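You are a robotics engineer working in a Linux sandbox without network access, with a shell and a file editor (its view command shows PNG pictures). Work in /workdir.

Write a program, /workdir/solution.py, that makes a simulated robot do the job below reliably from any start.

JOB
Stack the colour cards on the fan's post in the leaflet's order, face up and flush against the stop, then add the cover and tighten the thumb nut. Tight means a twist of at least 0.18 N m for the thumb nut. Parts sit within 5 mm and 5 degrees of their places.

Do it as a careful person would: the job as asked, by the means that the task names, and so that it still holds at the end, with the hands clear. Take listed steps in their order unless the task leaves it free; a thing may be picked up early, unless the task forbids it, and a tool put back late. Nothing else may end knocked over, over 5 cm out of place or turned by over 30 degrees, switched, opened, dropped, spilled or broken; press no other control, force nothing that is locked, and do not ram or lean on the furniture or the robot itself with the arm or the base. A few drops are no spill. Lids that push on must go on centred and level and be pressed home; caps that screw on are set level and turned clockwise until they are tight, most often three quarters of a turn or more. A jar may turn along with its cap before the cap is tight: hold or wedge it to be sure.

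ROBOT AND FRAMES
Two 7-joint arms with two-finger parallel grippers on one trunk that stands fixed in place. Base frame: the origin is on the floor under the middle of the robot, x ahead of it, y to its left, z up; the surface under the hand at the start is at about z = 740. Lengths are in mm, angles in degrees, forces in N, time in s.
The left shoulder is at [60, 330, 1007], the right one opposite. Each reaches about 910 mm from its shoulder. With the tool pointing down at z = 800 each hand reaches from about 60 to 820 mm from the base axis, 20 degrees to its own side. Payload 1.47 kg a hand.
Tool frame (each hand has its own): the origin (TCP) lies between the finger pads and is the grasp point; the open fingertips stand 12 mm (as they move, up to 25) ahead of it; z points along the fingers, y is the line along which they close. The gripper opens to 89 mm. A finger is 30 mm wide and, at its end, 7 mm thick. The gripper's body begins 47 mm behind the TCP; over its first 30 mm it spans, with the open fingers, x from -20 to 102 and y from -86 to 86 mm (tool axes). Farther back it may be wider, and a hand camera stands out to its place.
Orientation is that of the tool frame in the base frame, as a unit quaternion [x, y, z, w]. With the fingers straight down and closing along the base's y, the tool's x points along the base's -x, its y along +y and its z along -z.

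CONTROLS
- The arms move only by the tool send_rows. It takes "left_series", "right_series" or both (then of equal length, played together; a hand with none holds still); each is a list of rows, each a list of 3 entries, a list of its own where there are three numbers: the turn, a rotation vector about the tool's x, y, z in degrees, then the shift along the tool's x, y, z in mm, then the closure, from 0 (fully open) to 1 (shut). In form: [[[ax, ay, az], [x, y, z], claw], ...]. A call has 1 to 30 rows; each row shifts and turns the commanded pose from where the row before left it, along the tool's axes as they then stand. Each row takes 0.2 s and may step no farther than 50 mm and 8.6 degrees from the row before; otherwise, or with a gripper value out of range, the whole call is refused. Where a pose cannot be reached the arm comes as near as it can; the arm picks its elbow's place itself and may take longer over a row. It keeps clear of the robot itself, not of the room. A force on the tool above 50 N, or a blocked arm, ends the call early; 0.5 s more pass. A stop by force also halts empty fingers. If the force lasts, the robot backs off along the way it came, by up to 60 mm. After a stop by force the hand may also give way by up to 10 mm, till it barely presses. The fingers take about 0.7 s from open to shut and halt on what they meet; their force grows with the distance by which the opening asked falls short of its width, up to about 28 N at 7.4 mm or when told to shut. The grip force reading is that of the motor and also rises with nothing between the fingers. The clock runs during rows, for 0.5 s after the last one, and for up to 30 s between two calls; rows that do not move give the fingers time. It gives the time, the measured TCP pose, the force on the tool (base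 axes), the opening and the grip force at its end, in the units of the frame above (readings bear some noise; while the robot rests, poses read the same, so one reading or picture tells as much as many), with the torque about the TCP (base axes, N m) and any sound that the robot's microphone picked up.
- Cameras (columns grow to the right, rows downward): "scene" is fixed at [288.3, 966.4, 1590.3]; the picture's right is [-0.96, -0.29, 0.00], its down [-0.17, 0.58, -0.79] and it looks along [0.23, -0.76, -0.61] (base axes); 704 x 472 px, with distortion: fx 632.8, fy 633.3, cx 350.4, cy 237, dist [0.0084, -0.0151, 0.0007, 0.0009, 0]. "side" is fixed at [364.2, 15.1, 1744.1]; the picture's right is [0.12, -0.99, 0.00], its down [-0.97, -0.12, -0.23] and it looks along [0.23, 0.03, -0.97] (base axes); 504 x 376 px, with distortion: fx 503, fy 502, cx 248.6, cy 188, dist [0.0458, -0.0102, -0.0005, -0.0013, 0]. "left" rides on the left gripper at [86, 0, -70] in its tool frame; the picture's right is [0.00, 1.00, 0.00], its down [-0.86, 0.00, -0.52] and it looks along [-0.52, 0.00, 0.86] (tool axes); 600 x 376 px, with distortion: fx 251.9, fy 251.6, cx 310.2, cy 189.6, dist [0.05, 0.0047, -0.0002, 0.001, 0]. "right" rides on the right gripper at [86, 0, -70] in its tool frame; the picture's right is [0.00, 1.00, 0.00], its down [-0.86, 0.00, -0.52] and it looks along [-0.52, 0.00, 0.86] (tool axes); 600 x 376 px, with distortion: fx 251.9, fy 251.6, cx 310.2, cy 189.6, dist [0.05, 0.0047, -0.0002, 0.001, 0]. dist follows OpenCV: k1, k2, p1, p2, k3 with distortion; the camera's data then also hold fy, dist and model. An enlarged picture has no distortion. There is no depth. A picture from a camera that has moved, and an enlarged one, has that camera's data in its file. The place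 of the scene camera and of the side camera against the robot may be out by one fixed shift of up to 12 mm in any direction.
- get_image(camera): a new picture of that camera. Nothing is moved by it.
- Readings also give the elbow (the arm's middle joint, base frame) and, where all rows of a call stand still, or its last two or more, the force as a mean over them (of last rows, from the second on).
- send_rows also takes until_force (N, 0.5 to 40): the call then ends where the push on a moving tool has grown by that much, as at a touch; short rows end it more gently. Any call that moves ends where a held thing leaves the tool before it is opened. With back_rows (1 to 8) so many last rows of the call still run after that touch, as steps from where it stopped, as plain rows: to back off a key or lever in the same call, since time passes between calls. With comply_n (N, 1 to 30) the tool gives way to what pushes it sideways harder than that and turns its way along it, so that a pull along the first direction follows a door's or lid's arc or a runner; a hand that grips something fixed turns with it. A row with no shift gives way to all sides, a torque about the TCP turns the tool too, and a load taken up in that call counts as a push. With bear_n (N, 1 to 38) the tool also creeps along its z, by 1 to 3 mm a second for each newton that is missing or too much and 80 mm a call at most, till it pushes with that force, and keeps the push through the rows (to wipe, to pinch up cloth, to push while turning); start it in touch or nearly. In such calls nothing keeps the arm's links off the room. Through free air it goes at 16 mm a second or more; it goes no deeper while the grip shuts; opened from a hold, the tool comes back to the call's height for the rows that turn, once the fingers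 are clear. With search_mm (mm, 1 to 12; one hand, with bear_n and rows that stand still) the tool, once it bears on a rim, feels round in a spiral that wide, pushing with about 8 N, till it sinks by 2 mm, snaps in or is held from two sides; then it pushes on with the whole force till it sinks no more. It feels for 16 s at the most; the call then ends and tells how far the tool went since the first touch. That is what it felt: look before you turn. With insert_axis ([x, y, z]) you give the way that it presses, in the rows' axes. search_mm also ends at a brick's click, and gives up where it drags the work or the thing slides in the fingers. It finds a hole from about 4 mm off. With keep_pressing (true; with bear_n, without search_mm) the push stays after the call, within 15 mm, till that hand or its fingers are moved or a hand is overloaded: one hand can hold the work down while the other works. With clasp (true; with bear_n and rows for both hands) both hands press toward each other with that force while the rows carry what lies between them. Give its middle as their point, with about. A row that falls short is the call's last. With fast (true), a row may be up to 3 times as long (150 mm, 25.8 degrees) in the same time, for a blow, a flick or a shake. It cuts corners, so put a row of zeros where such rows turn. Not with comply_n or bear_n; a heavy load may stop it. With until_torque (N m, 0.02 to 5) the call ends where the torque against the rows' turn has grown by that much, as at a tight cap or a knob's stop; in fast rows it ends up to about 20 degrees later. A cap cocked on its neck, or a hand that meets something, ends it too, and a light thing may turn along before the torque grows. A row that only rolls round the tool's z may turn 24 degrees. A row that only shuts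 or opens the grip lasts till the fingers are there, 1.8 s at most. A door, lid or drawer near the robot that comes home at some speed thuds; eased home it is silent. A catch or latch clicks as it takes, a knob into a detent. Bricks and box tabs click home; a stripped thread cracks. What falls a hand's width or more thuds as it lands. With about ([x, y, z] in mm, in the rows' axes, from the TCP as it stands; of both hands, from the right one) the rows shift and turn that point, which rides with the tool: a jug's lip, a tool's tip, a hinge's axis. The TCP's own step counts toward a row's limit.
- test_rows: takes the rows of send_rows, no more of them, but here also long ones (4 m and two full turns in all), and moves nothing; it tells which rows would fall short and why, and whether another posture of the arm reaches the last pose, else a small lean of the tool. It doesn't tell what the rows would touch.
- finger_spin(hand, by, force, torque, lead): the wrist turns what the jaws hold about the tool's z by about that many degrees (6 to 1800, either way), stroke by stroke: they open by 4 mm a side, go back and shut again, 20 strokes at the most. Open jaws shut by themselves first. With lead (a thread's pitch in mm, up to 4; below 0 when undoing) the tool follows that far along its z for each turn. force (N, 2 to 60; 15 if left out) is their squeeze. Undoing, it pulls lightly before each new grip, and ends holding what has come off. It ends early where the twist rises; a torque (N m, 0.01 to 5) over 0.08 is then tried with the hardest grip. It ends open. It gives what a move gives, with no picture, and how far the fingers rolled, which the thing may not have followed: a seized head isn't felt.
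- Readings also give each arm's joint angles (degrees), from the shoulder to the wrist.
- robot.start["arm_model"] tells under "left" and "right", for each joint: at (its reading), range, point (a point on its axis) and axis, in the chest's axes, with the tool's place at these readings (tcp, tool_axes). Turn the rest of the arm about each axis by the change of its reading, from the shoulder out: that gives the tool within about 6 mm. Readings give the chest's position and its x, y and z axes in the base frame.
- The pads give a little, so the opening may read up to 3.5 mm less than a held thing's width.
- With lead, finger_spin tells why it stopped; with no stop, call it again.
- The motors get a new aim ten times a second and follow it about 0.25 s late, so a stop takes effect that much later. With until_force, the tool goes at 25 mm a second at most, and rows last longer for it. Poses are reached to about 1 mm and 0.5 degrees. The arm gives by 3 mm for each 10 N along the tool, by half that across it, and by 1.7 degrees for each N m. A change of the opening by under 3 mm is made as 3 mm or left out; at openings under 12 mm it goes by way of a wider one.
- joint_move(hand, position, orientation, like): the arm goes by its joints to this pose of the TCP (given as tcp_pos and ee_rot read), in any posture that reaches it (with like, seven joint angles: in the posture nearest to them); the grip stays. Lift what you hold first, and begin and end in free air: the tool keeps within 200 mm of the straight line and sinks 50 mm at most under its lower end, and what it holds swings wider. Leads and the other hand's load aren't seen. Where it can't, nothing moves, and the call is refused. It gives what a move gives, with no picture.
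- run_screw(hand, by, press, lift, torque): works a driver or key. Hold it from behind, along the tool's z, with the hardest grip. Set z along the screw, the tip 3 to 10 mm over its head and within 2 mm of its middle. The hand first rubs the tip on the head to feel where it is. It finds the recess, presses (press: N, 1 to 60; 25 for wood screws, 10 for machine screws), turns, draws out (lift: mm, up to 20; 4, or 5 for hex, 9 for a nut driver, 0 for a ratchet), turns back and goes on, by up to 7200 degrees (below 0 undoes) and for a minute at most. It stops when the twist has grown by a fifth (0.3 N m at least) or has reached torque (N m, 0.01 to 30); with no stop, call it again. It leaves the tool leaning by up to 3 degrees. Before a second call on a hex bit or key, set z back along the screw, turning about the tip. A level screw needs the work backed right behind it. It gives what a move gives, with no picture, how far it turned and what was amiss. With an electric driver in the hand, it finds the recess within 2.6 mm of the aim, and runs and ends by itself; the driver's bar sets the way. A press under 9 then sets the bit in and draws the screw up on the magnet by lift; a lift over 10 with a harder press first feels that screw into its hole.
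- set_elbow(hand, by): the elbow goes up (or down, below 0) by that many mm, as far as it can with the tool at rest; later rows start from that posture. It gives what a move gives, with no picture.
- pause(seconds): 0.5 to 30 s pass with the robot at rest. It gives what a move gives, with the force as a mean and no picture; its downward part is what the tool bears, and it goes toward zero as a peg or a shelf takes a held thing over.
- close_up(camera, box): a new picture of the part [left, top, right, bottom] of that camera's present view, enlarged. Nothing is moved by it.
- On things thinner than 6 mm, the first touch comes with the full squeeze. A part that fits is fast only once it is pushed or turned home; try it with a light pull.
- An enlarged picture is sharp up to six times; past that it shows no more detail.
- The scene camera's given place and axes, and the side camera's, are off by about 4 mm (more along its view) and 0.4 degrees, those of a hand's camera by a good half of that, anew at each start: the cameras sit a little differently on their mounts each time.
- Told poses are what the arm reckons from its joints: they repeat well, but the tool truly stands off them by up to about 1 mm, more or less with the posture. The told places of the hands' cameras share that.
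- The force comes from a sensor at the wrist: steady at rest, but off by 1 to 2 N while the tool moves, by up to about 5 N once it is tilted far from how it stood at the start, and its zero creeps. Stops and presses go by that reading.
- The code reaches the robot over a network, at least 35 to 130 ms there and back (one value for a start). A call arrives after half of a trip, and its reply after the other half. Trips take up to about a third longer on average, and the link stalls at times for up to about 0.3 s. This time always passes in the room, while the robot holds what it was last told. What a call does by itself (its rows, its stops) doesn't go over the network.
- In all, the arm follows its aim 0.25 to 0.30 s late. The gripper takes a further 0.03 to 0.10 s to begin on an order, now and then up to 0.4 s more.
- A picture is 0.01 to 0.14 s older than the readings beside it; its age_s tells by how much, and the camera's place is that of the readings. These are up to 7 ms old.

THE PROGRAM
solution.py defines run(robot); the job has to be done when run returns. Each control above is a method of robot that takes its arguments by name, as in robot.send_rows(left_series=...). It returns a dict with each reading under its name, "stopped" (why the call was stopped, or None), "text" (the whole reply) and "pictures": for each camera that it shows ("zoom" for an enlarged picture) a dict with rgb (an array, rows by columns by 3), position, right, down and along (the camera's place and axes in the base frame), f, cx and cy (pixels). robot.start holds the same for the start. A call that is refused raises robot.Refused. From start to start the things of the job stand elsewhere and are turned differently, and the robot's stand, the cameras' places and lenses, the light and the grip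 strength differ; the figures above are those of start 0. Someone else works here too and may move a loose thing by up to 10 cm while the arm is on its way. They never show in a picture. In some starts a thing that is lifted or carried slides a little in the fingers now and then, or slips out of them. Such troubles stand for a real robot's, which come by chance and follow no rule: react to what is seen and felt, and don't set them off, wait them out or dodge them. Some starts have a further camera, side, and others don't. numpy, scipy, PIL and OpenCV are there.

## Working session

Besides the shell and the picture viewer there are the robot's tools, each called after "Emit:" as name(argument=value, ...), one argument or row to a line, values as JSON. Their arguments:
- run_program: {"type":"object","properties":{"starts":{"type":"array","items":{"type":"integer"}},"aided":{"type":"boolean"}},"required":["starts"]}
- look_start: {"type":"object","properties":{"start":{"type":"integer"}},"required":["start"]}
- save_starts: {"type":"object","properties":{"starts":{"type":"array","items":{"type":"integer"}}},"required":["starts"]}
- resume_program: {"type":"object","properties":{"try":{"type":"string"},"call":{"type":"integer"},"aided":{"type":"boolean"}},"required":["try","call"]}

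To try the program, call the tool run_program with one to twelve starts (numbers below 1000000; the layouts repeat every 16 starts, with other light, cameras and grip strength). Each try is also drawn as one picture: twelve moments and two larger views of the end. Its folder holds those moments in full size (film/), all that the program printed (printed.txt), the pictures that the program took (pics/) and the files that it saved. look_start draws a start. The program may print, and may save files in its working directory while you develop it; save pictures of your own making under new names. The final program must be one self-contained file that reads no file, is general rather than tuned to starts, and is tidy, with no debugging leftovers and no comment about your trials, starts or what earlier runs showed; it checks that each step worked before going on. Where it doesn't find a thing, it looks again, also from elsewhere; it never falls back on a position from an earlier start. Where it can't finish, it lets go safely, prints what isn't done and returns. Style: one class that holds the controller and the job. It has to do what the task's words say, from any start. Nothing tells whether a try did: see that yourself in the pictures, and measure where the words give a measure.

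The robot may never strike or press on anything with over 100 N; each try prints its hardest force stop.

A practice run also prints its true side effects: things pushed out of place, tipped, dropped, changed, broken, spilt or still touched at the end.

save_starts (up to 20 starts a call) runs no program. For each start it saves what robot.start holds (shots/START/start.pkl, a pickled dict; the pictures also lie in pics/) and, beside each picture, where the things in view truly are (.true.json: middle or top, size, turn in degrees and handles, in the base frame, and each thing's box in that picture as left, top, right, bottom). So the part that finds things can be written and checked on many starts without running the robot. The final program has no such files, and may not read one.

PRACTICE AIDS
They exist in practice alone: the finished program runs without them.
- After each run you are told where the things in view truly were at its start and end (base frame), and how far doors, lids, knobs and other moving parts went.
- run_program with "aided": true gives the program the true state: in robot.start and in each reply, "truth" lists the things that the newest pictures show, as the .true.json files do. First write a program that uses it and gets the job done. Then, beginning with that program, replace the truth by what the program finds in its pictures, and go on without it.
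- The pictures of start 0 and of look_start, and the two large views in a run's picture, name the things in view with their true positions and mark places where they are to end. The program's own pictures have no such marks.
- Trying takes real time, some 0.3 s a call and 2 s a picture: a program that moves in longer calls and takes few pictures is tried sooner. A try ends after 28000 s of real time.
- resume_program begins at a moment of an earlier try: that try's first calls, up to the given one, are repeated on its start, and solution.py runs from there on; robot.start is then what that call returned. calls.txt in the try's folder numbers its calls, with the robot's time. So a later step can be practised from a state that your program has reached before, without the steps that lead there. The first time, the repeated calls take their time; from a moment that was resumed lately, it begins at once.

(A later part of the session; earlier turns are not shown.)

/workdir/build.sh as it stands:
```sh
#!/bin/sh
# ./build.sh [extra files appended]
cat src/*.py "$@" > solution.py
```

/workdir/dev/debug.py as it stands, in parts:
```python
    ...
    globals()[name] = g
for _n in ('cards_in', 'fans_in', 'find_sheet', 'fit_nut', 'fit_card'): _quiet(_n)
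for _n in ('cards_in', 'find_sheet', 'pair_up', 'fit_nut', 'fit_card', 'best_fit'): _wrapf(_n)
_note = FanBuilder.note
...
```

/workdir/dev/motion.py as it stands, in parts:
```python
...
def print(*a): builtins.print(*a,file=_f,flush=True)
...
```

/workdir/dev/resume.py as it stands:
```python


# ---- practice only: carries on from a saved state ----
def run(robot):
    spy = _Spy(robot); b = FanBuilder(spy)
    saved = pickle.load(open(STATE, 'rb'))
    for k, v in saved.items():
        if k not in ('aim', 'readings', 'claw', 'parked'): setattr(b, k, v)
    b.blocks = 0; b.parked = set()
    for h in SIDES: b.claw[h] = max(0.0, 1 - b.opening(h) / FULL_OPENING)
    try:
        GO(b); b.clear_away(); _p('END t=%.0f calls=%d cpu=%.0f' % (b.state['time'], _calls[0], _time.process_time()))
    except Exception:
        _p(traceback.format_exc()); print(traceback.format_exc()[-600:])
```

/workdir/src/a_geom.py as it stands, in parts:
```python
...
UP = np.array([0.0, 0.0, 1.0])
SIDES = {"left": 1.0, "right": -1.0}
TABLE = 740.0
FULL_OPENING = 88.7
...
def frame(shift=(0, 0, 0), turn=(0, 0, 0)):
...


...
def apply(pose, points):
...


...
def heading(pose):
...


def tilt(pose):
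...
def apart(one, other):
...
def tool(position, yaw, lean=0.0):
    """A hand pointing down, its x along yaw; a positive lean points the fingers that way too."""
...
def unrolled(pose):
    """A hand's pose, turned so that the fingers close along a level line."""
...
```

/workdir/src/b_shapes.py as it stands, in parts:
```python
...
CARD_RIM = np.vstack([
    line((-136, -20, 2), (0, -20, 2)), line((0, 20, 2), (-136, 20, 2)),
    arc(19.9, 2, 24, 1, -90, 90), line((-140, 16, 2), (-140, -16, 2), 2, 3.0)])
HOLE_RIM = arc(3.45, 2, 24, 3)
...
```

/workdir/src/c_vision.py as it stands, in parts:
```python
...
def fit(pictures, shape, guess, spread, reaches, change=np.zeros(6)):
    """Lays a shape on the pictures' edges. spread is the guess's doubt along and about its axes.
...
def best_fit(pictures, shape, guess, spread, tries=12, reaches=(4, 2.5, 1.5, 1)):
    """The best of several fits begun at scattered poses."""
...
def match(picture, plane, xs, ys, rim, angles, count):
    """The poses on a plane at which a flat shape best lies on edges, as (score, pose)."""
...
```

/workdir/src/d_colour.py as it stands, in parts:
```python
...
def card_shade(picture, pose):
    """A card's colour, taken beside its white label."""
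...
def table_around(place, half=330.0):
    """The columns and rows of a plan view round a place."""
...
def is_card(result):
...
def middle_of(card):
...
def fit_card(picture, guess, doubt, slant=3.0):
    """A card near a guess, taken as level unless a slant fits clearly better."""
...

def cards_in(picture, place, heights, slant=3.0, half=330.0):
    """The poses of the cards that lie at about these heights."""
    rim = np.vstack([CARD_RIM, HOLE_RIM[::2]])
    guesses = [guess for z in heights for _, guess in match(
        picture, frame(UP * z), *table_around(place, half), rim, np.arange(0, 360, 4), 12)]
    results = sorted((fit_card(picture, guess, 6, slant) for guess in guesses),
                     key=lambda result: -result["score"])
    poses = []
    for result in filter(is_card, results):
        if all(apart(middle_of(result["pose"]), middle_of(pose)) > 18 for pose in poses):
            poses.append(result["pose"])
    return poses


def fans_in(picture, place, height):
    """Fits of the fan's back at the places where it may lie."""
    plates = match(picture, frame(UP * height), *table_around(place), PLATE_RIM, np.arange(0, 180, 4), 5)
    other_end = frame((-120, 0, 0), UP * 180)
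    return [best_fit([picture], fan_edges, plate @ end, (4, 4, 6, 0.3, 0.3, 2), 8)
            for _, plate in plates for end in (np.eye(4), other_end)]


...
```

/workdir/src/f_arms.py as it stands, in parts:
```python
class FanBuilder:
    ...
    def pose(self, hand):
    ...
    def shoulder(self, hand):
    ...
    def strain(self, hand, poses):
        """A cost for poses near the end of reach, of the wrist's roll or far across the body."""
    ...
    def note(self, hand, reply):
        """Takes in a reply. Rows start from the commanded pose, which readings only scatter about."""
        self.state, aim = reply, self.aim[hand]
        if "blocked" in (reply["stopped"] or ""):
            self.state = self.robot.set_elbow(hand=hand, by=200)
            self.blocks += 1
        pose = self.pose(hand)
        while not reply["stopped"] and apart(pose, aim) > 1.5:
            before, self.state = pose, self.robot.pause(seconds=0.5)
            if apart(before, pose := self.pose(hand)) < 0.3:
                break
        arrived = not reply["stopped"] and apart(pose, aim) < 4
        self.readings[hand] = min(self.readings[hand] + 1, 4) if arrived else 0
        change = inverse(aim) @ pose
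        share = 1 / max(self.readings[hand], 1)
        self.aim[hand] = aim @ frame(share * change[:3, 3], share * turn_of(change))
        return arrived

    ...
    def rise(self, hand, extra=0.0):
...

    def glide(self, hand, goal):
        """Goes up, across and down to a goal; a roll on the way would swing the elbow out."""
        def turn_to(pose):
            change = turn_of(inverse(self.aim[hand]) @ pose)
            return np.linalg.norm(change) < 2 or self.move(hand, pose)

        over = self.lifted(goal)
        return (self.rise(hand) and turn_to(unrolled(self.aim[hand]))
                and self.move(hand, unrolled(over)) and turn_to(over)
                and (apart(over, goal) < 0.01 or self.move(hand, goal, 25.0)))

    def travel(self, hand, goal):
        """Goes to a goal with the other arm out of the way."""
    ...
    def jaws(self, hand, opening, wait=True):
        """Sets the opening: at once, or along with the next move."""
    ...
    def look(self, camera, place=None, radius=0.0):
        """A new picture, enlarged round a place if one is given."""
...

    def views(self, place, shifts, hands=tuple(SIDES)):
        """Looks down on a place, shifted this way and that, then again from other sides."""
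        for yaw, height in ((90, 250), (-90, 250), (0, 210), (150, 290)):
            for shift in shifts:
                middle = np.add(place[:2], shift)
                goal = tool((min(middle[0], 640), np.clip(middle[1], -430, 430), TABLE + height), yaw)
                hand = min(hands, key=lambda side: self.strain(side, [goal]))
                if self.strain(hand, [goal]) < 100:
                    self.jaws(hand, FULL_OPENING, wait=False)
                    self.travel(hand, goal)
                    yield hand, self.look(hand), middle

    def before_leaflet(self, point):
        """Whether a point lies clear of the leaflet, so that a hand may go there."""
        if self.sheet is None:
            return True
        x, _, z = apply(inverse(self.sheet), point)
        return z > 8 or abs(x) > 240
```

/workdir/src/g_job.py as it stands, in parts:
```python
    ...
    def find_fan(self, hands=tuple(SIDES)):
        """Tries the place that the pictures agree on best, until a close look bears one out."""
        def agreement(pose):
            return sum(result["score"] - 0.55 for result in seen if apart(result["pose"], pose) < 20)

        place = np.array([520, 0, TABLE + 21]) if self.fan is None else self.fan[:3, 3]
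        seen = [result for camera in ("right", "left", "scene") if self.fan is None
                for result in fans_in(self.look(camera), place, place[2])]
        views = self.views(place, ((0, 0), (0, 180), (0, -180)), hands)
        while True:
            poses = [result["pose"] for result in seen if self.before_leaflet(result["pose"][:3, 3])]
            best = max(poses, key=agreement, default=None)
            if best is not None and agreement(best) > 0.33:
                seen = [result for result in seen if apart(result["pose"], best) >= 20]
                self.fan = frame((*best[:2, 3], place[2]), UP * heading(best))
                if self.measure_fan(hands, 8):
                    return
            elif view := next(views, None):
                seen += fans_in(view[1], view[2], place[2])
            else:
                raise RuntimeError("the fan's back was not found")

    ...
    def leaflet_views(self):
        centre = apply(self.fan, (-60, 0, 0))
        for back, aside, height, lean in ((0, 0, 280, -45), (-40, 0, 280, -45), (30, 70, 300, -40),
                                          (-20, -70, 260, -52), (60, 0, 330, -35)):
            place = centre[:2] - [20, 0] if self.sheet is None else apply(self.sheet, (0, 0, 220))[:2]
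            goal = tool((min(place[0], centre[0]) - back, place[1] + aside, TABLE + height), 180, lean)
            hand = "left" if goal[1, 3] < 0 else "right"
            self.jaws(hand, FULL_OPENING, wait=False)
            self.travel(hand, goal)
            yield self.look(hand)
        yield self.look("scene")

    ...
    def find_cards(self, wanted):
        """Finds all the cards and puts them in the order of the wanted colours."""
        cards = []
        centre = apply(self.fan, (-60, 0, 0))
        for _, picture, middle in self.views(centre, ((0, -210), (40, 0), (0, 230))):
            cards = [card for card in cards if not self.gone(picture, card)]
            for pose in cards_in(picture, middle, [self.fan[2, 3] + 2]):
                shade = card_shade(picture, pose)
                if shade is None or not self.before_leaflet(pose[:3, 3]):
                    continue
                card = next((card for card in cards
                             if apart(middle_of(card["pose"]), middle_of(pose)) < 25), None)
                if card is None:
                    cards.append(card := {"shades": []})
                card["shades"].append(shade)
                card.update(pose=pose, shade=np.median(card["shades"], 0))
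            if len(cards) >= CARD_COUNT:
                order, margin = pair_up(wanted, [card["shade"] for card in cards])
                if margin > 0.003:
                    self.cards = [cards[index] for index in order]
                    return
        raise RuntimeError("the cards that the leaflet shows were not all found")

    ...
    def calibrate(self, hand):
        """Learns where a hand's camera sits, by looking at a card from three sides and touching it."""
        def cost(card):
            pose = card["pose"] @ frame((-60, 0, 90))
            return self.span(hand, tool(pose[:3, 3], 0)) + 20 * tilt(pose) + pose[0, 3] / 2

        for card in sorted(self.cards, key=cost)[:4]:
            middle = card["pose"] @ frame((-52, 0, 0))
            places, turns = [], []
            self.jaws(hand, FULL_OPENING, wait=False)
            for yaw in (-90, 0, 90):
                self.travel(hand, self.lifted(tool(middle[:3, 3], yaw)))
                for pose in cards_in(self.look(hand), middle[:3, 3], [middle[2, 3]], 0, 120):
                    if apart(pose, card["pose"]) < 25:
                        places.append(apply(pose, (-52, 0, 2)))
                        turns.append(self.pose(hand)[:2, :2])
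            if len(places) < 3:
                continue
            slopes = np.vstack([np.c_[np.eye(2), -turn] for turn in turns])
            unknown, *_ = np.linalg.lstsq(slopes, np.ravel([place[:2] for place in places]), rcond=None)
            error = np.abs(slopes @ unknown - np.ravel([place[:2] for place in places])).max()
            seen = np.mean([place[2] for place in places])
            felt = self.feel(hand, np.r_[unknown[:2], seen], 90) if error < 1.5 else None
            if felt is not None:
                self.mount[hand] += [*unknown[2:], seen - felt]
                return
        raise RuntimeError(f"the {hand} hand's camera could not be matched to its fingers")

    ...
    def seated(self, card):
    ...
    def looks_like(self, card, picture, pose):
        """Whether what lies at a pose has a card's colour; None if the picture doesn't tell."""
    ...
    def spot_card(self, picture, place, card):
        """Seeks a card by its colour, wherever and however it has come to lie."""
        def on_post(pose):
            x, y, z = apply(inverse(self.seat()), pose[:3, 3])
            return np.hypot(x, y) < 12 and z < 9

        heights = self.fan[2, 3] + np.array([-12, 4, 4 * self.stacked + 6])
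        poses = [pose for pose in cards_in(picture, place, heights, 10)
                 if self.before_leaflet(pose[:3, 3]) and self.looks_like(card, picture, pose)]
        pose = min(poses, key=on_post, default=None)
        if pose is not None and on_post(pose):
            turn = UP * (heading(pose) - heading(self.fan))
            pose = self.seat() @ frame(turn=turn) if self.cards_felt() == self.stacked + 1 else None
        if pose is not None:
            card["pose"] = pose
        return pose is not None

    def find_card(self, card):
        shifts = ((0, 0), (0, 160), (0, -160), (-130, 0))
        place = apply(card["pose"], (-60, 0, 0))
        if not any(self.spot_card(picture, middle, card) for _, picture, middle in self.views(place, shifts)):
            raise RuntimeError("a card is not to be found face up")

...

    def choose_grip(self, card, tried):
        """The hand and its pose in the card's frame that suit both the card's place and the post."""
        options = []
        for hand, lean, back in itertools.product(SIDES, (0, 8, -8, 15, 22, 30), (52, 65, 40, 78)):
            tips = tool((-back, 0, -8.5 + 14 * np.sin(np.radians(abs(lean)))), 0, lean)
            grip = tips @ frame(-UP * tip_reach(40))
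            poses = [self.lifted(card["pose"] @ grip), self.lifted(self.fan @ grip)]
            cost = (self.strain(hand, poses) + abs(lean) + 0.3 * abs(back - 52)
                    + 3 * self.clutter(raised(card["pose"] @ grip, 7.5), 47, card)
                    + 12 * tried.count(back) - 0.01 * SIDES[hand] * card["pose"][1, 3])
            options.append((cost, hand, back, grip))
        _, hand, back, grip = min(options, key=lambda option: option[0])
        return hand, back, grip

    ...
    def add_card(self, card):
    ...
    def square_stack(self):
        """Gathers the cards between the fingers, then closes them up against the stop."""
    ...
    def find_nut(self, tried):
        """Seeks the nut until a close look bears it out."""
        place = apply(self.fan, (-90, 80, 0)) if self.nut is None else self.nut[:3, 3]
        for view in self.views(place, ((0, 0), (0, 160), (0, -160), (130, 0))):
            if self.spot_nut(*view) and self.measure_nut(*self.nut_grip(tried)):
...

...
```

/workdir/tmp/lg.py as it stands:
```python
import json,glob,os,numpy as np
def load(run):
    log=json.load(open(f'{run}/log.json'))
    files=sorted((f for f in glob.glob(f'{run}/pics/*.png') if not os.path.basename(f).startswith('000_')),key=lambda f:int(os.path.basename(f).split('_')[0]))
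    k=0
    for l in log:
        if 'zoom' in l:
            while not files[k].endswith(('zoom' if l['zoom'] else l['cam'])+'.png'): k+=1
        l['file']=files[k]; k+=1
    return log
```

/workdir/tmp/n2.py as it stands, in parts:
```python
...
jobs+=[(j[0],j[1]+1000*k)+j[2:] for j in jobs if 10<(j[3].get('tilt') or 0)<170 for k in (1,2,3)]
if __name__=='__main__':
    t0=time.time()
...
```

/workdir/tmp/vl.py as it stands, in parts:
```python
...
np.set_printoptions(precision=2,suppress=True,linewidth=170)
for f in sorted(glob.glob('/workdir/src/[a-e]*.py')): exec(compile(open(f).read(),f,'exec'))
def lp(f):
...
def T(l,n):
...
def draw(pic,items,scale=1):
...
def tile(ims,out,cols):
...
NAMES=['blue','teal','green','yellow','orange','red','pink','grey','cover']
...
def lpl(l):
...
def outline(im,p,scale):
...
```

```bash
cd /workdir && cat > tmp/elb.py <<'E'
import json,sys,glob,numpy as np
for run in sys.argv[1:]:
    R=[json.loads(l) for l in open(run+'/elbows.txt')]
    out=run[-11:]
    for k,h in ((3,'L'),(4,'R')):
        E=np.array([r[k] for r in R]); J=np.array([r[k+2] for r in R]); s=1 if h=='L' else -1
        out+=' | %s xmin %.0f yout %.0f zmin %.0f j1 %.0f j3 %.0f j5 %.0f j6min %.0f'%(h,E[:,0].min(),(s*E[:,1]).max(),E[:,2].min(),abs(J[:,0]).max(),abs(J[:,2]).max(),abs(J[:,4]).max(),J[:,5].min())
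    print(out)
E
python3 tmp/elb.py runs/016_start9; python3 - <<'E'
import json
for l in open('/workdir/runs/016_start9/elbows.txt'):
    r=json.loads(l)
    if r[0]%3==0 or r[0]>100: print(r[0],r[1][:6],r[2],r[3],r[5])
E
```

```text
/016_start9 | L xmin 53 yout 327 zmin 1116 j1 105 j3 96 j5 145 j6min -83 | R xmin 47 yout 338 zmin 1279 j1 24 j3 13 j5 3 j6min 61
3 send_r 622.7 [53.0, 327.1, 1305.1] [-11.4, -11.5, 1.5, 130.3, 0.5, 61.2, 80.0]
9 send_r 635.2 [204.0, 252.1, 1255.9] [20.4, 23.9, 25.5, 107.7, -13.1, 51.2, 61.9]
15 send_r 648.1 [216.1, 258.0, 1249.9] [18.1, 25.7, 22.2, 123.7, 17.9, 21.0, 110.7]
18 send_r 658.3 [195.9, 159.1, 1209.1] [59.7, 38.6, -36.1, 148.5, -22.8, -74.5, 21.3]
21 send_r 662.8 [235.2, 127.1, 1136.2] [54.5, 55.3, -28.0, 140.8, -15.6, -83.0, 20.4]
30 send_r 684.8 [97.0, 112.9, 1206.9] [93.3, 43.5, -69.6, 107.7, 46.4, 63.5, -39.9]
33 send_r 688.9 [112.9, 92.1, 1178.1] [88.4, 49.6, -61.6, 108.0, 53.1, 57.0, -43.4]
36 send_r 693.4 [76.9, 134.1, 1229.9] [98.5, 35.6, -61.3, 136.5, 142.8, 36.4, -125.4]
39 send_r 697.9 [71.0, 185.2, 1267.2] [105.4, 23.9, -68.5, 136.6, 134.1, 26.6, -123.6]
45 send_r 711.9 [66.1, 64.9, 1142.1] [100.0, 61.7, -85.0, 108.0, 63.8, 77.1, 85.9]
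48 send_r 720.0 [71.1, 56.1, 1123.1] [98.6, 64.9, -79.8, 109.6, 68.5, 72.7, 84.0]
51 send_r 724.2 [66.1, 65.1, 1142.9] [100.0, 61.5, -85.0, 108.2, 64.0, 77.1, 85.9]
57 send_r 734.7 [81.1, 96.0, 1190.1] [97.5, 48.9, -76.0, 109.1, 52.3, 67.3, 11.1]
63 send_r 747.3 [79.0, 56.9, 1122.9] [96.8, 64.1, -75.8, 109.7, 69.1, 69.2, 83.7]
66 send_r 752.0 [158.0, 77.1, 1130.2] [79.7, 62.9, -77.5, 89.3, 62.5, 79.2, 85.6]
72 send_r 756.8 [156.9, 76.8, 1129.9] [79.9, 63.1, -77.7, 95.4, 63.3, 76.8, 80.2]
75 send_r 762.3 [165.0, 101.0, 1166.0] [76.5, 53.4, -67.3, 97.0, 52.9, 67.7, 12.5]
81 send_r 766.9 [164.9, 101.2, 1166.0] [76.4, 53.3, -67.2, 96.8, 52.9, 67.7, 12.6]
84 send_r 833.1 [252.1, 292.0, 1231.0] [5.0, 31.6, 24.1, 100.8, -16.0, 50.7, -136.7]
87 send_r 835.0 [252.9, 291.0, 1229.9] [5.3, 32.0, 24.1, 99.8, -15.8, 52.0, -136.7]
90 finger 898.1 [271.0, 324.0, 1217.1] [-7.7, 36.9, 40.0, 99.5, -28.4, 54.5, -169.5]
96 send_r 902.4 [269.9, 324.9, 1218.0] [-8.0, 36.7, 40.2, 100.1, -28.2, 53.8, -169.5]
99 send_r 926.7 [254.0, 293.1, 1229.0] [4.4, 32.3, 24.7, 100.4, -16.6, 50.9, -90.1]
102 send_r 928.5 [254.1, 293.0, 1230.0] [4.5, 32.2, 24.8, 100.6, -16.6, 50.8, -89.9]
103 send_r 929.8 [254.1, 293.0, 1230.0] [4.5, 32.2, 24.8, 100.6, -16.7, 50.8, -89.9]
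104 send_r 930.8 [254.1, 293.0, 1230.0] [4.3, 32.2, 25.1, 100.6, -16.9, 50.9, -91.3]
105 send_r 931.9 [254.1, 293.0, 1230.0] [4.4, 32.2, 25.0, 100.6, -16.9, 50.8, -91.0]
106 send_r 932.9 [243.9, 294.9, 1237.9] [3.8, 29.7, 25.9, 99.4, -15.5, 54.3, -91.8]
107 send_r 939.1 [54.1, 326.0, 1304.8] [-12.5, -11.5, 2.8, 130.5, 0.3, 60.9, 80.0]
108 joint_ 939.9 [52.9, 326.1, 1305.0] [-12.5, -11.7, 2.8, 130.7, 0.3, 60.9, 80.0]
```

```bash
cd /workdir && cat > tmp/ed.py <<'E'
A,B,C,D,F,G=['/workdir/src/'+n for n in ('a_geom.py','b_shapes.py','c_vision.py','d_colour.py','f_arms.py','g_job.py')]
def sub(p, old, new, cnt=1):
    s=open(p).read()
    assert s.count(old)>=1, (p, old[:60])
    open(p,'w').write(s.replace(old,new,cnt))
def between(p, start, end, new):
    s=open(p).read(); a=s.index(start); b=s.index(end,a)
    open(p,'w').write(s[:a]+new+s[b:])
E
cd tmp && python3 - <<'E'
from ed import *
sub(F,'''    def glide(self, hand, goal):''','''    def raise_elbow(self, hand):
        """Takes the elbow back up if it has swung aside from the line of shoulder and wrist."""
        x, y, _ = apply(self.pose(hand), (0, 0, -170)) - self.shoulder(hand)
        ahead, aside, _ = self.state[hand + "_elbow"] - self.shoulder(hand)
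        return (abs(x * aside - y * ahead) < 110 * np.hypot(x, y)
                or self.note(hand, self.robot.set_elbow(hand=hand, by=300)))

    def glide(self, hand, goal):''')
sub(F,'''        return (self.rise(hand) and turn_to(unrolled(self.aim[hand]))
''','''        return (self.rise(hand) and turn_to(unrolled(self.aim[hand])) and self.raise_elbow(hand)
''')
sub(F,'self.robot.set_elbow(hand=hand, by=200)','self.robot.set_elbow(hand=hand, by=300)')
E
cd ..
cat > tmp/go.py <<'E'
STATE = '/workdir/runs/014_start14/state_add_card_6.pkl'
def GO(b):
    b.stacked = 7; card = b.cards[7]
    card['pose'] = frame((633, 53, 837), UP * 91); b.parked = {'right'} if b.pose('left')[2, 3] < 900 else {'left'}
    b.find_card(card); b.add_card(card); b.stacked += 1; b.add_card(b.cards[8]); b.stacked += 1; b.square_stack()
E
./build.sh dev/debug.py dev/resume.py tmp/go.py; sed -n 300,316p runs/014_start14/out.txt | cut -c1-200; python3 - <<'E'
import json
L=json.load(open(f'/workdir/runs/014_start14/log.json'))
print([(i,l['tag'],l['call']) for i,l in enumerate(L) if 278<l['call']<300])
E
```

```text
   .fit_card -> fit<532.4 -144.1 763.9 h89.8 t0.1> s1.00 [1. 1. 1. 1.] v1.00
  sight_card[right card<532.4 -144.1 763.9 h89.8 t0.1>] -> True TRUE grey [532.0, -205.0, 763.0] y-90.0 t0
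   #70 right
   .fit_card -> fit<532.4 -143.9 763.3 h89.9 t0.2> s1.00 [1. 1. 1. 1.] v1.00
  sight_card[right card<532.4 -143.9 763.3 h89.9 t0.2>] -> True TRUE grey [532.0, -205.0, 763.0] y-90.0 t0
  take_card[right card<532.4 -143.9 763.3 h89.9 t0.2> <-52.0 0.0 15.7 h0.0 t180.0>] -> <52.1 -1.4 15.1 h-0.0 t179.8>
  thread [right <52.1 -1.4 15.1 h-0.0 t179.8>] t=439
   ** DROP 7 at 6/6 <633.7 1.3 853.9 h91.1 t179.9> TRUE grey [607.0, -73.0, 793.0] y-98.0 t31
   card_in_hand[right <52.1 -1.4 15.1 h-0.0 t179.8>] -> None
  thread -> False
  find_card [card<631.3 53.4 838.8 h91.2 t0.0>] t=445
   #71 right
    .cards_in -> [<734.4 81.6 764.7 h89.8 t0.1> <630.2 81.1 791.5 h90.6 t2.1> <708.5 -274.5 739.4 h0.1 t24.3>]
   spot_card[pic [632.54  -6.58] card<630.2 81.1 791.5 h90.6 t2.1>] -> True TRUE grey [606.0, -73.0, 792.0] y-94.0 t28
  find_card -> None TRUE grey [606.0, -73.0, 792.0] y-94.0 t28
 add_card -> None
 @@ add_card calls=297
[(69, 'sight_card', 284), (70, 'sight_card', 286), (71, 'views', 297)]
```

Emit:
resume_program(
  try="014_start14",
  call=294,
  aided=true,
)

```text
start 14: the program ran to its end; ended at 730 s after 48 calls; force stops 0; side effects: none; picture: runs/017_start14/film.png
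truly, at the start (base frame, mm): blue colour card middle [604.0, -205.0, 763.0], turned -90.0 degrees; teal colour card middle [676.0, 245.0, 763.0], turned -90.0 degrees; green colour card middle [748.0, -205.0, 763.0], turned -90.0 degrees; yellow colour card middle [532.0, 245.0, 763.0], turned -90.0 degrees; orange colour card middle [748.0, 245.0, 763.0], turned -90.0 degrees; red colour card middle [676.0, -205.0, 763.0], turned -90.0 degrees; pink colour card middle [604.0, 245.0, 763.0], turned -90.0 degrees; grey colour card middle [532.0, -205.0, 763.0], turned -90.0 degrees; fan cover middle [735.0, 20.0, 763.0], turned -90.0 degrees; thumb nut middle [477.0, -13.0, 752.0], turned -100.0 degrees; fan back middle [630.0, 20.0, 779.0], turned -90.0 degrees; colour fan board middle [640.0, 20.0, 750.0], turned -90.0 degrees; grey t-shirt middle [602.0, 548.0, 781.0], its own corners (two of the hem, then the upper outer ends) [[734.0, 547.0, 743.0], [587.0, 524.0, 742.0], [699.0, 653.0, 741.0], [687.0, 482.0, 741.0]], the middle of its top edge [473.0, 573.0, 747.0], 13% lying open
truly, at the end (base frame, mm): blue colour card middle [633.0, 20.0, 763.0], turned -88.0 degrees; teal colour card middle [632.0, 20.0, 767.0], turned -89.0 degrees; green colour card middle [632.0, 20.0, 771.0], turned -89.0 degrees; yellow colour card middle [632.0, 20.0, 775.0], turned -89.0 degrees; orange colour card middle [632.0, 20.0, 779.0], turned -89.0 degrees; red colour card middle [632.0, 20.0, 783.0], turned -89.0 degrees; pink colour card middle [632.0, 20.0, 787.0], turned -89.0 degrees; grey colour card middle [607.0, -73.0, 792.0], turned -98.0 degrees; fan cover middle [735.0, 20.0, 763.0], turned -90.0 degrees; thumb nut middle [477.0, -13.0, 752.0], turned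 -100.0 degrees; grey t-shirt middle [602.0, 548.0, 781.0], its own corners (two of the hem, then the upper outer ends) [[734.0, 547.0, 743.0], [587.0, 524.0, 742.0], [699.0, 653.0, 741.0], [687.0, 482.0, 741.0]], the middle of its top edge [473.0, 573.0, 747.0], 13% lying open; fan back middle [630.0, 20.0, 779.0], turned -90.0 degrees; colour fan board middle [640.0, 20.0, 750.0], turned -90.0 degrees

             ~^^^^^^^^^^^^^^^
  File "solution.py", line 1059, in add_card
    if not self.sight_card(hand, card):
           ~~~~~~~~~~~~~~~^^^^^^^^^^^^
  File "solution.py", line 1369, in g
    try: r = f(self, *a, **k)
             ~^^^^^^^^^^^^^^^
  File "solution.py", line 971, in sight_card
    self.find_card(card)
    ~~~~~~~~~~~~~~^^^^^^
  File "solution.py", line 1369, in g
    try: r = f(self, *a, **k)
             ~^^^^^^^^^^^^^^^
  File "solution.py", line 960, in find_card
    raise RuntimeError("a card is not to be found face up")
RuntimeError: a card is not to be found face up
```

```bash
cd /workdir && R=$(ls -d runs/017_*); cat $R/printed.txt; grep -v "^ *#\|best_fit" $R/out.txt | cut -c1-230 | head -70; python3 tmp/elb.py $R
```

```text
             ~^^^^^^^^^^^^^^^
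  File "solution.py", line 1059, in add_card
    if not self.sight_card(hand, card):
           ~~~~~~~~~~~~~~~^^^^^^^^^^^^
  File "solution.py", line 1369, in g
    try: r = f(self, *a, **k)
             ~^^^^^^^^^^^^^^^
  File "solution.py", line 971, in sight_card
    self.find_card(card)
    ~~~~~~~~~~~~~~^^^^^^
  File "solution.py", line 1369, in g
    try: r = f(self, *a, **k)
             ~^^^^^^^^^^^^^^^
  File "solution.py", line 960, in find_card
    raise RuntimeError("a card is not to be found face up")
RuntimeError: a card is not to be found face up

find_card [card<633.0 53.0 837.0 h91.0 t0.0>] t=444
  .cards_in -> [<735.8 81.0 762.9 h89.7 t0.0> <630.9 81.0 792.3 h90.9 t2.2> <534.5 -222.1 786.5 h179.7 t26.7>]
 spot_card[pic [634.05  -6.99] card<534.5 -222.1 786.5 h179.7 t26.7>] -> True TRUE grey [607.0, -73.0, 792.0] y-98.0 t28
find_card -> None TRUE grey [607.0, -73.0, 792.0] y-98.0 t28
add_card [card<534.5 -222.1 786.5 h179.7 t26.7>] t=446
 choose_grip[card<534.5 -222.1 786.5 h179.7 t26.7> []] -> [right 52 <-48.6 0.0 17.4 h0.0 t172.0>]
  .fit_card -> fit<533.4 -222.4 785.2 h179.6 t0.0> s0.02 [0.   0.   0.21 0.  ] v0.94
   .cards_in -> [<732.4 75.8 764.7 h89.5 t0.1> <747.6 96.5 753.1 h91.9 t4.8> <759.5 113.9 745.6 h89.9 t0.1>]
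  spot_card[pic [ 534.49 -222.12  786.48] card<534.5 -222.1 786.5 h179.7 t26.7>] -> False TRUE grey [607.0, -73.0, 792.0] y-98.0 t28
  find_card [card<534.5 -222.1 786.5 h179.7 t26.7>] t=463
    .cards_in -> []
   spot_card[pic [ 594.49 -222.4 ] card<534.5 -222.1 786.5 h179.7 t26.7>] -> False TRUE grey [607.0, -73.0, 792.0] y-98.0 t28
    .cards_in -> []
   spot_card[pic [594.49 -62.4 ] card<534.5 -222.1 786.5 h179.7 t26.7>] -> False TRUE grey [607.0, -73.0, 792.0] y-98.0 t28
    .cards_in -> []
   spot_card[pic [ 594.49 -382.4 ] card<534.5 -222.1 786.5 h179.7 t26.7>] -> False TRUE grey [607.0, -73.0, 792.0] y-98.0 t28
    .cards_in -> [<596.2 -452.4 791.2 h0.2 t13.2>]
   spot_card[pic [ 464.49 -222.4 ] card<534.5 -222.1 786.5 h179.7 t26.7>] -> False TRUE grey [607.0, -73.0, 792.0] y-98.0 t28
    .cards_in -> [<735.7 78.8 763.3 h90.1 t0.1> <721.6 41.5 791.6 h88.9 t8.3>]
   spot_card[pic [ 594.49 -222.4 ] card<534.5 -222.1 786.5 h179.7 t26.7>] -> False TRUE grey [607.0, -73.0, 792.0] y-98.0 t28
    .cards_in -> [<735.9 79.7 762.5 h89.9 t0.1> <721.6 57.1 791.0 h89.7 t7.4> <630.3 78.5 789.0 h91.0 t0.0>]
      ! 577.7 right at <631.5 79.2 814.5 h90.0 t180.0> aim <630.9 79.5 803.7 h90.0 t180.0> op 19.6 F [-0.2, 0.8, 1.0] stopped in row 15 (right hand): the force on the tool changed by as much as was asked; the commanded pose now  [
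      ! 580.3 right at <631.4 79.1 814.3 h90.0 t180.0> aim <630.9 79.5 803.7 h90.0 t180.0> op 19.6 F [-0.2, 0.8, 1.0] stopped in row 6 (right hand): the force on the tool changed by as much as was asked; the commanded pose now l [
     feel[right [630.87  79.49 792.95] 90] -> 789.0
    cards_felt[] -> 7
   spot_card[pic [594.49 -62.4 ] card<534.5 -222.1 786.5 h179.7 t26.7>] -> False TRUE grey [607.0, -73.0, 792.0] y-98.0 t28
    .cards_in -> [<599.6 -139.0 768.4 h-96.9 t18.1> <599.5 -165.3 791.4 h-95.8 t13.2>]
   spot_card[pic [ 594.49 -382.4 ] card<534.5 -222.1 786.5 h179.7 t26.7>] -> False TRUE grey [607.0, -73.0, 792.0] y-98.0 t28
    .cards_in -> []
   spot_card[pic [ 464.49 -222.4 ] card<534.5 -222.1 786.5 h179.7 t26.7>] -> False TRUE grey [607.0, -73.0, 792.0] y-98.0 t28
    .cards_in -> []
   spot_card[pic [ 594.49 -222.4 ] card<534.5 -222.1 786.5 h179.7 t26.7>] -> False TRUE grey [607.0, -73.0, 792.0] y-98.0 t28
    .cards_in -> []
   spot_card[pic [594.49 -62.4 ] card<534.5 -222.1 786.5 h179.7 t26.7>] -> False TRUE grey [607.0, -73.0, 792.0] y-98.0 t28
    .cards_in -> []
   spot_card[pic [ 594.49 -382.4 ] card<534.5 -222.1 786.5 h179.7 t26.7>] -> False TRUE grey [607.0, -73.0, 792.0] y-98.0 t28
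    .cards_in -> []
   spot_card[pic [ 464.49 -222.4 ] card<534.5 -222.1 786.5 h179.7 t26.7>] -> False TRUE grey [607.0, -73.0, 792.0] y-98.0 t28
    .cards_in -> []
   spot_card[pic [ 594.49 -222.4 ] card<534.5 -222.1 786.5 h179.7 t26.7>] -> False TRUE grey [607.0, -73.0, 792.0] y-98.0 t28
    .cards_in -> [<733.7 80.6 764.7 h89.6 t0.1> <628.6 78.7 792.3 h90.9 t0.0> <717.2 70.9 790.4 h89.9 t4.3>]
   spot_card[pic [594.49 -62.4 ] card<534.5 -222.1 786.5 h179.7 t26.7>] -> False TRUE grey [607.0, -73.0, 792.0] y-98.0 t28
    .cards_in -> []
   spot_card[pic [ 594.49 -382.4 ] card<534.5 -222.1 786.5 h179.7 t26.7>] -> False TRUE grey [607.0, -73.0, 792.0] y-98.0 t28
    .cards_in -> []
   spot_card[pic [ 464.49 -222.4 ] card<534.5 -222.1 786.5 h179.7 t26.7>] -> False TRUE grey [607.0, -73.0, 792.0] y-98.0 t28
Traceback (most recent call last):
  File "solution.py", line 1453, in run
    GO(b); b.clear_away(); _p('END t=%.0f calls=%d cpu=%.0f' % (b.state['time'], _calls[0], _time.process_time()))
    ~~^^^
  File "solution.py", line 1460, in GO
    b.find_card(card); b.add_card(card); b.stacked += 1; b.add_card(b.cards[8]); b.stacked += 1; b.square_stack()
                       ~~~~~~~~~~^^^^^^
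  File "solution.py", line 1369, in g
    try: r = f(self, *a, **k)
             ~^^^^^^^^^^^^^^^
  File "solution.py", line 1059, in add_card
    if not self.sight_card(hand, card):
           ~~~~~~~~~~~~~~~^^^^^^^^^^^^
  File "solution.py", line 1369, in g
    try: r = f(self, *a, **k)
             ~^^^^^^^^^^^^^^^
  File "solution.py", line 971, in sight_card
    self.find_card(card)
    ~~~~~~~~~~~~~~^^^^^^
  File "solution.py", line 1369, in g
    try: r = f(self, *a, **k)
             ~^^^^^^^^^^^^^^^
  File "solution.py", line 960, in find_card
    raise RuntimeError("a card is not to be found face up")
017_start14 | L xmin 26 yout 309 zmin 1302 j1 20 j3 9 j5 3 j6min 62 | R xmin 36 yout 440 zmin 1075 j1 62 j3 69 j5 53 j6min 38
```

```bash
cd /workdir && cat > tmp/c1.py <<'E'
from vl import *
L=load('/workdir/runs/017_start14')
ims=[]
for i in (0,3,7,8):
    p=lpl(L[i]); ims.append(outline(draw(p,[]),p,1))
tile(ims,'/workdir/tmp/o.png',2)
print(T(L[0],'grey colour'))
E
cd tmp && python3 c1.py
```

```text
{'name': 'grey colour card', 'centre': [607.0, -73.0, 792.0], 'size': [160.0, 40.0, 4.0], 'yaw': -98.0, 'tilt': 28, 'foot_top_z': [752.0, 833.0]}
```

View /workdir/tmp/o.png

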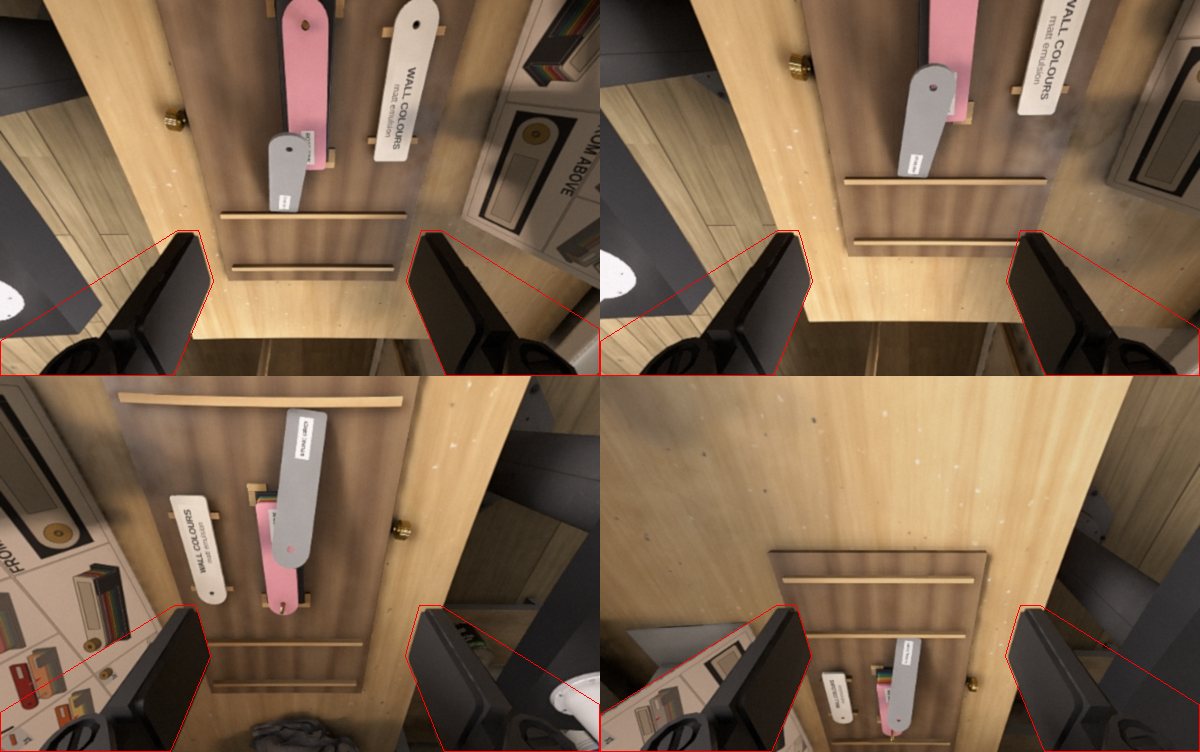

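```bash
cd /workdir/tmp && python3 - <<'E'
from ed import *
between(D,'def cards_in(','def fans_in(','''def distinct_cards(results):
    """The poses of the fits that are cards, the best first and each card once."""
    poses = []
    for result in sorted(filter(is_card, results), key=lambda result: -result["score"]):
        if all(apart(middle_of(result["pose"]), middle_of(pose)) > 18 for pose in poses):
            poses.append(result["pose"])
    return poses


def cards_in(picture, place, height, slant=3.0, half=330.0):
    """The poses of the cards that lie about level at a height."""
    rim = np.vstack([CARD_RIM, HOLE_RIM[::2]])
    area = frame(UP * height), *table_around(place, half)
    guesses = match(picture, *area, rim, np.arange(0, 360, 4), 12)
    return distinct_cards(fit_card(picture, guess, 6, slant) for _, guess in guesses)


def stray_cards_in(picture, place, heights):
    """The poses of cards that may lean on something, sought by their round ends."""
    head = np.vstack([CARD_RIM[CARD_RIM[:, 0] > -44], HOLE_RIM[::2]])
    results = []
    for height in heights:
        area = frame(UP * height), *table_around(place, 260)
        for _, guess in match(picture, *area, head, np.arange(0, 360, 8), 10):
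            rough = max((best_fit([picture], card_edges, guess @ frame(turn=(0, pitch, 0)),
                                  (4, 4, 8, 12, 6, 5), 3, (7, 4, 2.5, 1.5))
                         for pitch in range(-36, 37, 12)), key=lambda result: result["score"])
            if rough["score"] > 0.5:
                results.append(fit_card(picture, rough["pose"], 6, 6))
    return distinct_cards(result for result in results if result["score"] > 0.8)


''')
sub(G,'cards_in(picture, middle, [self.fan[2, 3] + 2])','cards_in(picture, middle, self.fan[2, 3] + 2)')
sub(G,'middle[:3, 3], [middle[2, 3]], 0, 120)','middle[:3, 3], middle[2, 3], 0, 120)')
E
cat > c2.py <<'E'
from vl import *
from multiprocessing import Pool
jobs=[]
for run in sorted(glob.glob('/workdir/runs/014_*'))+['/workdir/runs/017_start14']:
    L=load(run); st=pickle.load(open(run.replace('017_','014_')+'/state_prepare_0.pkl','rb'))
    for i,l in enumerate(L):
        if l['tag']=='views' and (l['call']>st.get('c',75) or '017' in run) and l['stacked']<9 and not l['zoom']:
            k=l['stacked'] if '017' not in run else 7
            t=[t for t in l['truth'] if NAMES[k] in t['name'] and 'shirt' not in t['name']]
            jobs.append((run,i,l,k,t[0] if t else None,[c['shade'] for c in st['cards']]))
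def f(j):
    run,i,l,k,t,shades=j; p=lpl(l); t0=time.time()
    poses=stray_cards_in(p,np.array(l['tcp']),761+np.array([-8,14,36,58]))
    out='%s %d %s true %s | %.0fs'%(run[-11:],i,NAMES[k],(t['centre'],t['tilt']) if t else None,time.time()-t0)
    for pose in poses:
        sh=card_shade(p,pose)
        if sh is None: continue
        d=np.linalg.norm(np.array(shades)-sh,axis=1)
        if d.argmin()==k:
            r=fit([p],card_edges,pose,(1,1,1,1,1,1),(1,))
            e=np.linalg.norm(middle_of(pose)[:3,3]-t['centre']) if t else 999
            out+=' [%s e%.0f t%.0f s%.2f d%.3f]'%('OK' if e<12 else 'BAD',e,tilt(pose),r['score'],d[k])
    return out
if __name__=='__main__':
    print(len(jobs))
    with Pool(2) as P:
        for r in P.imap(f,jobs): print(r,flush=True)
E
OMP_NUM_THREADS=1 timeout 570 python3 c2.py
```

```text
65
/014_start1 43 orange true ([593.0, 24.0, 763.0], 0) | 12s
/014_start1 44 orange true ([593.0, 24.0, 763.0], 0) | 12s [OK e5 t2 s0.87 d0.011]
/014_start1 65 grey true ([431.0, -304.0, 763.0], 0) | 12s [OK e2 t0 s0.99 d0.003]
014_start11 19 blue true ([507.0, -296.0, 763.0], 0) | 13s [OK e1 t0 s0.98 d0.006] [BAD e38 t30 s0.80 d0.003]
014_start11 40 yellow true ([492.0, -15.0, 764.0], 32) | 14s
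014_start11 41 yellow true ([492.0, -15.0, 764.0], 32) | 12s [BAD e14 t28 s0.98 d0.017] [BAD e21 t34 s0.90 d0.018]
014_start11 61 orange true ([479.0, 147.0, 938.0], 1) | 15s
014_start11 62 orange true ([478.0, 134.0, 935.0], 4) | 15s
014_start11 63 orange true ([477.0, 136.0, 935.0], 4) | 17s
014_start11 64 orange true ([477.0, 136.0, 935.0], 4) | 14s
014_start11 68 orange true ([430.0, 280.0, 938.0], 1) | 19s
014_start11 69 orange true ([429.0, 280.0, 938.0], 1) | 25s
014_start11 70 orange true ([429.0, 280.0, 937.0], 1) | 16s
014_start11 71 orange true ([430.0, 280.0, 938.0], 1) | 17s
014_start11 72 orange true ([430.0, 280.0, 938.0], 1) | 14s
014_start11 73 orange true ([429.0, 280.0, 938.0], 1) | 12s
014_start11 76 orange true ([430.0, 280.0, 938.0], 1) | 14s
014_start11 77 orange true ([430.0, 281.0, 938.0], 1) | 15s
014_start11 78 orange true ([430.0, 281.0, 938.0], 1) | 16s
014_start11 86 red true ([546.0, -167.0, 780.0], 19) | 15s [OK e3 t17 s0.94 d0.005]
014_start13 43 orange true ([667.0, 178.0, 764.0], 2) | 15s
014_start13 44 orange true ([667.0, 178.0, 764.0], 2) | 17s [OK e1 t2 s0.95 d0.014]
014_start13 59 pink true ([560.0, 195.0, 763.0], 6) | 16s
014_start13 60 pink true ([560.0, 195.0, 763.0], 6) | 15s [OK e4 t5 s0.93 d0.003]
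014_start13 69 grey true ([533.0, -64.0, 758.0], 13) | 15s [OK e1 t11 s0.95 d0.033]
014_start13 84 cover true ([676.0, 15.0, 763.0], 0) | 21s [OK e1 t0 s1.00 d0.001]
014_start14 31 green true ([747.0, -203.0, 763.0], 0) | 19s [OK e2 t0 s0.99 d0.019]
014_start14 52 red true ([660.0, -138.0, 764.0], 2) | 20s [OK e1 t3 s0.98 d0.035]
014_start14 61 pink true ([614.0, 179.0, 764.0], 2) | 18s
014_start14 62 pink true ([614.0, 179.0, 764.0], 2) | 18s [OK e2 t2 s1.00 d0.007]
014_start14 71 grey true ([606.0, -73.0, 792.0], 28) | 15s [OK e3 t29 s0.93 d0.043] [BAD e97 t3 s0.86 d0.013]
/014_start2 18 blue true ([604.0, -155.0, 763.0], 0) | 16s [OK e5 t0 s0.98 d0.054] [BAD e18 t8 s0.97 d0.054]
/014_start2 19 blue true ([604.0, -155.0, 763.0], 0) | 16s
/014_start2 20 blue true ([604.0, -155.0, 763.0], 0) | 13s [OK e3 t0 s1.00 d0.003]
/014_start2 21 blue true ([604.0, -155.0, 763.0], 0) | 15s
/014_start2 31 teal true ([660.0, 211.0, 764.0], 2) | 15s
/014_start2 32 teal true ([660.0, 211.0, 764.0], 2) | 14s [OK e7 t0 s0.92 d0.013]
/014_start2 59 red true ([674.0, -145.0, 763.0], 0) | 12s [OK e1 t0 s1.00 d0.010]
/014_start8 19 blue true ([609.0, -164.0, 762.0], 6) | 14s [OK e2 t7 s0.94 d0.002]
/014_start8 46 orange true ([691.0, 123.0, 763.0], 0) | 13s
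/014_start8 47 orange true ([691.0, 123.0, 763.0], 0) | 13s [OK e2 t0 s0.99 d0.010] [BAD e24 t14 s0.84 d0.009] [BAD e43 t22 s0.83 d0.008]
/014_start8 56 red true ([642.0, -50.0, 783.0], 0) | 14s [OK e6 t0 s0.98 d0.010]
/014_start8 65 pink true ([604.0, 243.0, 763.0], 0) | 14s
/014_start8 66 pink true ([604.0, 243.0, 763.0], 0) | 15s [OK e2 t0 s1.00 d0.002]
/014_start8 75 grey true ([585.0, -91.0, 761.0], 2) | 13s [OK e3 t0 s0.92 d0.000]
/014_start9 19 blue true ([556.0, -200.0, 763.0], 0) | 13s [OK e2 t0 s0.98 d0.009]
/014_start9 28 teal true ([601.0, 100.0, 765.0], 15) | 14s
/014_start9 29 teal true ([601.0, 100.0, 765.0], 15) | 14s [OK e3 t14 s1.00 d0.015]
017_start14 0 grey true ([607.0, -73.0, 792.0], 28) | 12s [OK e3 t29 s0.94 d0.036] [BAD e97 t2 s0.85 d0.021]
017_start14 2 grey true ([607.0, -73.0, 792.0], 28) | 14s
017_start14 3 grey true ([607.0, -73.0, 792.0], 28) | 11s [OK e3 t28 s0.98 d0.041]
017_start14 4 grey true ([607.0, -73.0, 792.0], 28) | 11s
017_start14 5 grey true ([607.0, -73.0, 792.0], 28) | 12s
017_start14 6 grey true ([607.0, -73.0, 792.0], 28) | 13s [OK e3 t25 s0.94 d0.042]
017_start14 7 grey true ([607.0, -73.0, 792.0], 28) | 12s [OK e2 t29 s0.94 d0.043]
017_start14 8 grey true ([607.0, -73.0, 792.0], 28) | 14s
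017_start14 9 grey true ([607.0, -73.0, 792.0], 28) | 11s [BAD e269 t37 s0.89 d0.065]
017_start14 10 grey true ([607.0, -73.0, 792.0], 28) | 11s
017_start14 11 grey true ([607.0, -73.0, 792.0], 28) | 11s
017_start14 12 grey true ([607.0, -73.0, 792.0], 28) | 12s
017_start14 13 grey true ([607.0, -73.0, 792.0], 28) | 10s
017_start14 14 grey true ([607.0, -73.0, 792.0], 28) | 11s [OK e3 t23 s0.92 d0.037]
017_start14 15 grey true ([607.0, -73.0, 792.0], 28) | 13s [OK e3 t21 s0.89 d0.039]
017_start14 16 grey true ([607.0, -73.0, 792.0], 28) | 12s
017_start14 17 grey true ([607.0, -73.0, 792.0], 28) | 11s
```

```bash
cd /workdir/tmp && python3 - <<'E'
from ed import *
between(F,'    def views(','    def before_leaflet','''    def look_down(self, place, yaw, height, hands=tuple(SIDES)):
        """The hand that has looked down on a place and its picture; None if neither gets there."""
        goal = tool((min(place[0], 640), np.clip(place[1], -430, 430), TABLE + height), yaw)
        hand = min(hands, key=lambda side: self.strain(side, [goal]))
        if self.strain(hand, [goal]) > 100:
            return None
        self.jaws(hand, FULL_OPENING, wait=False)
        self.travel(hand, goal)
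        return hand, self.look(hand)

    def views(self, places, hands=tuple(SIDES)):
        """Looks down on each of the places in turn, then again from other sides."""
        for yaw, height in ((90, 250), (-90, 250), (0, 210), (150, 290)):
            for place in places:
                if view := self.look_down(place, yaw, height, hands):
                    yield *view, place

    def search_views(self, place):
        """Views of the place where something was last, then of all round the fan."""
        around = middle_of(self.fan)[:2, 3] + ((0, 70), (0, -150), (0, 280), (-130, 70))
        return self.views([place[:2] + (0, 50), *around])

''')
sub(G,'views = self.views(place, ((0, 0), (0, 180), (0, -180)), hands)','views = self.views(place[:2] + ((0, 0), (0, 180), (0, -180)), hands)')
sub(G,'''        centre = apply(self.fan, (-60, 0, 0))
        for _, picture, middle in self.views(centre, ((0, -210), (40, 0), (0, 230))):''','''        places = middle_of(self.fan)[:2, 3] + ((0, -210), (40, 0), (0, 230))
        for _, picture, middle in self.views(places):''')
sub(G,'''        heights = self.fan[2, 3] + np.array([-12, 4, 4 * self.stacked + 6])
        poses = [pose for pose in cards_in(picture, place, heights, 10)''','''        poses = [pose for pose in stray_cards_in(picture, place, self.fan[2, 3] + (-8, 14, 36, 58))''')
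between(G,'    def find_card(','    def choose_grip(','''    def shows_card(self, picture, card, doubt):
        """Whether a card lies where it is thought to; if so, its pose is brought up to date."""
        result = fit_card(picture, card["pose"], doubt, doubt)
        shown = (is_card(result) and apart(result["pose"], card["pose"]) < 3 * doubt
                 and self.looks_like(card, picture, result["pose"]) is not False)
        if shown:
            card["pose"] = result["pose"]
        return shown

    def find_card(self, card):
        """Seeks a lost card until a second look, from nearer, bears it out."""
        for hand, picture, place in self.search_views(middle_of(card["pose"])[:3, 3]):
            if self.spot_card(picture, place, card):
                view = self.look_down(middle_of(card["pose"])[:3, 3], heading(self.aim[hand]), 180)
                if self.seated(card) or view is None or self.shows_card(view[1], card, 7):
                    return
        raise RuntimeError("a card is not to be found face up")

    def sight_card(self, hand, card):
        """Looks whether a card still lies where it was, and seeks it if not."""
        picture = self.look(hand)
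        if self.shows_card(picture, card, 4):
            return True
        if not self.spot_card(picture, card["pose"][:3, 3], card):
            self.find_card(card)
        return False

''')
sub(G,'''        for view in self.views(place, ((0, 0), (0, 160), (0, -160), (130, 0))):''','''        for view in self.search_views(place):''')
sub(G,'place = apply(self.fan, (-90, 80, 0)) if self.nut is None','place = apply(self.fan, (-140, 80, 0)) if self.nut is None')
sub('/workdir/dev/debug.py',"('cards_in', 'fans_in',","('cards_in', 'stray_cards_in', 'fans_in',")
sub('/workdir/dev/debug.py',"('cards_in', 'find_sheet', 'pair_up'","('cards_in', 'stray_cards_in', 'find_sheet', 'pair_up'")
E
cd .. && ./build.sh dev/debug.py dev/resume.py tmp/go.py
```

```text
(no output)
```

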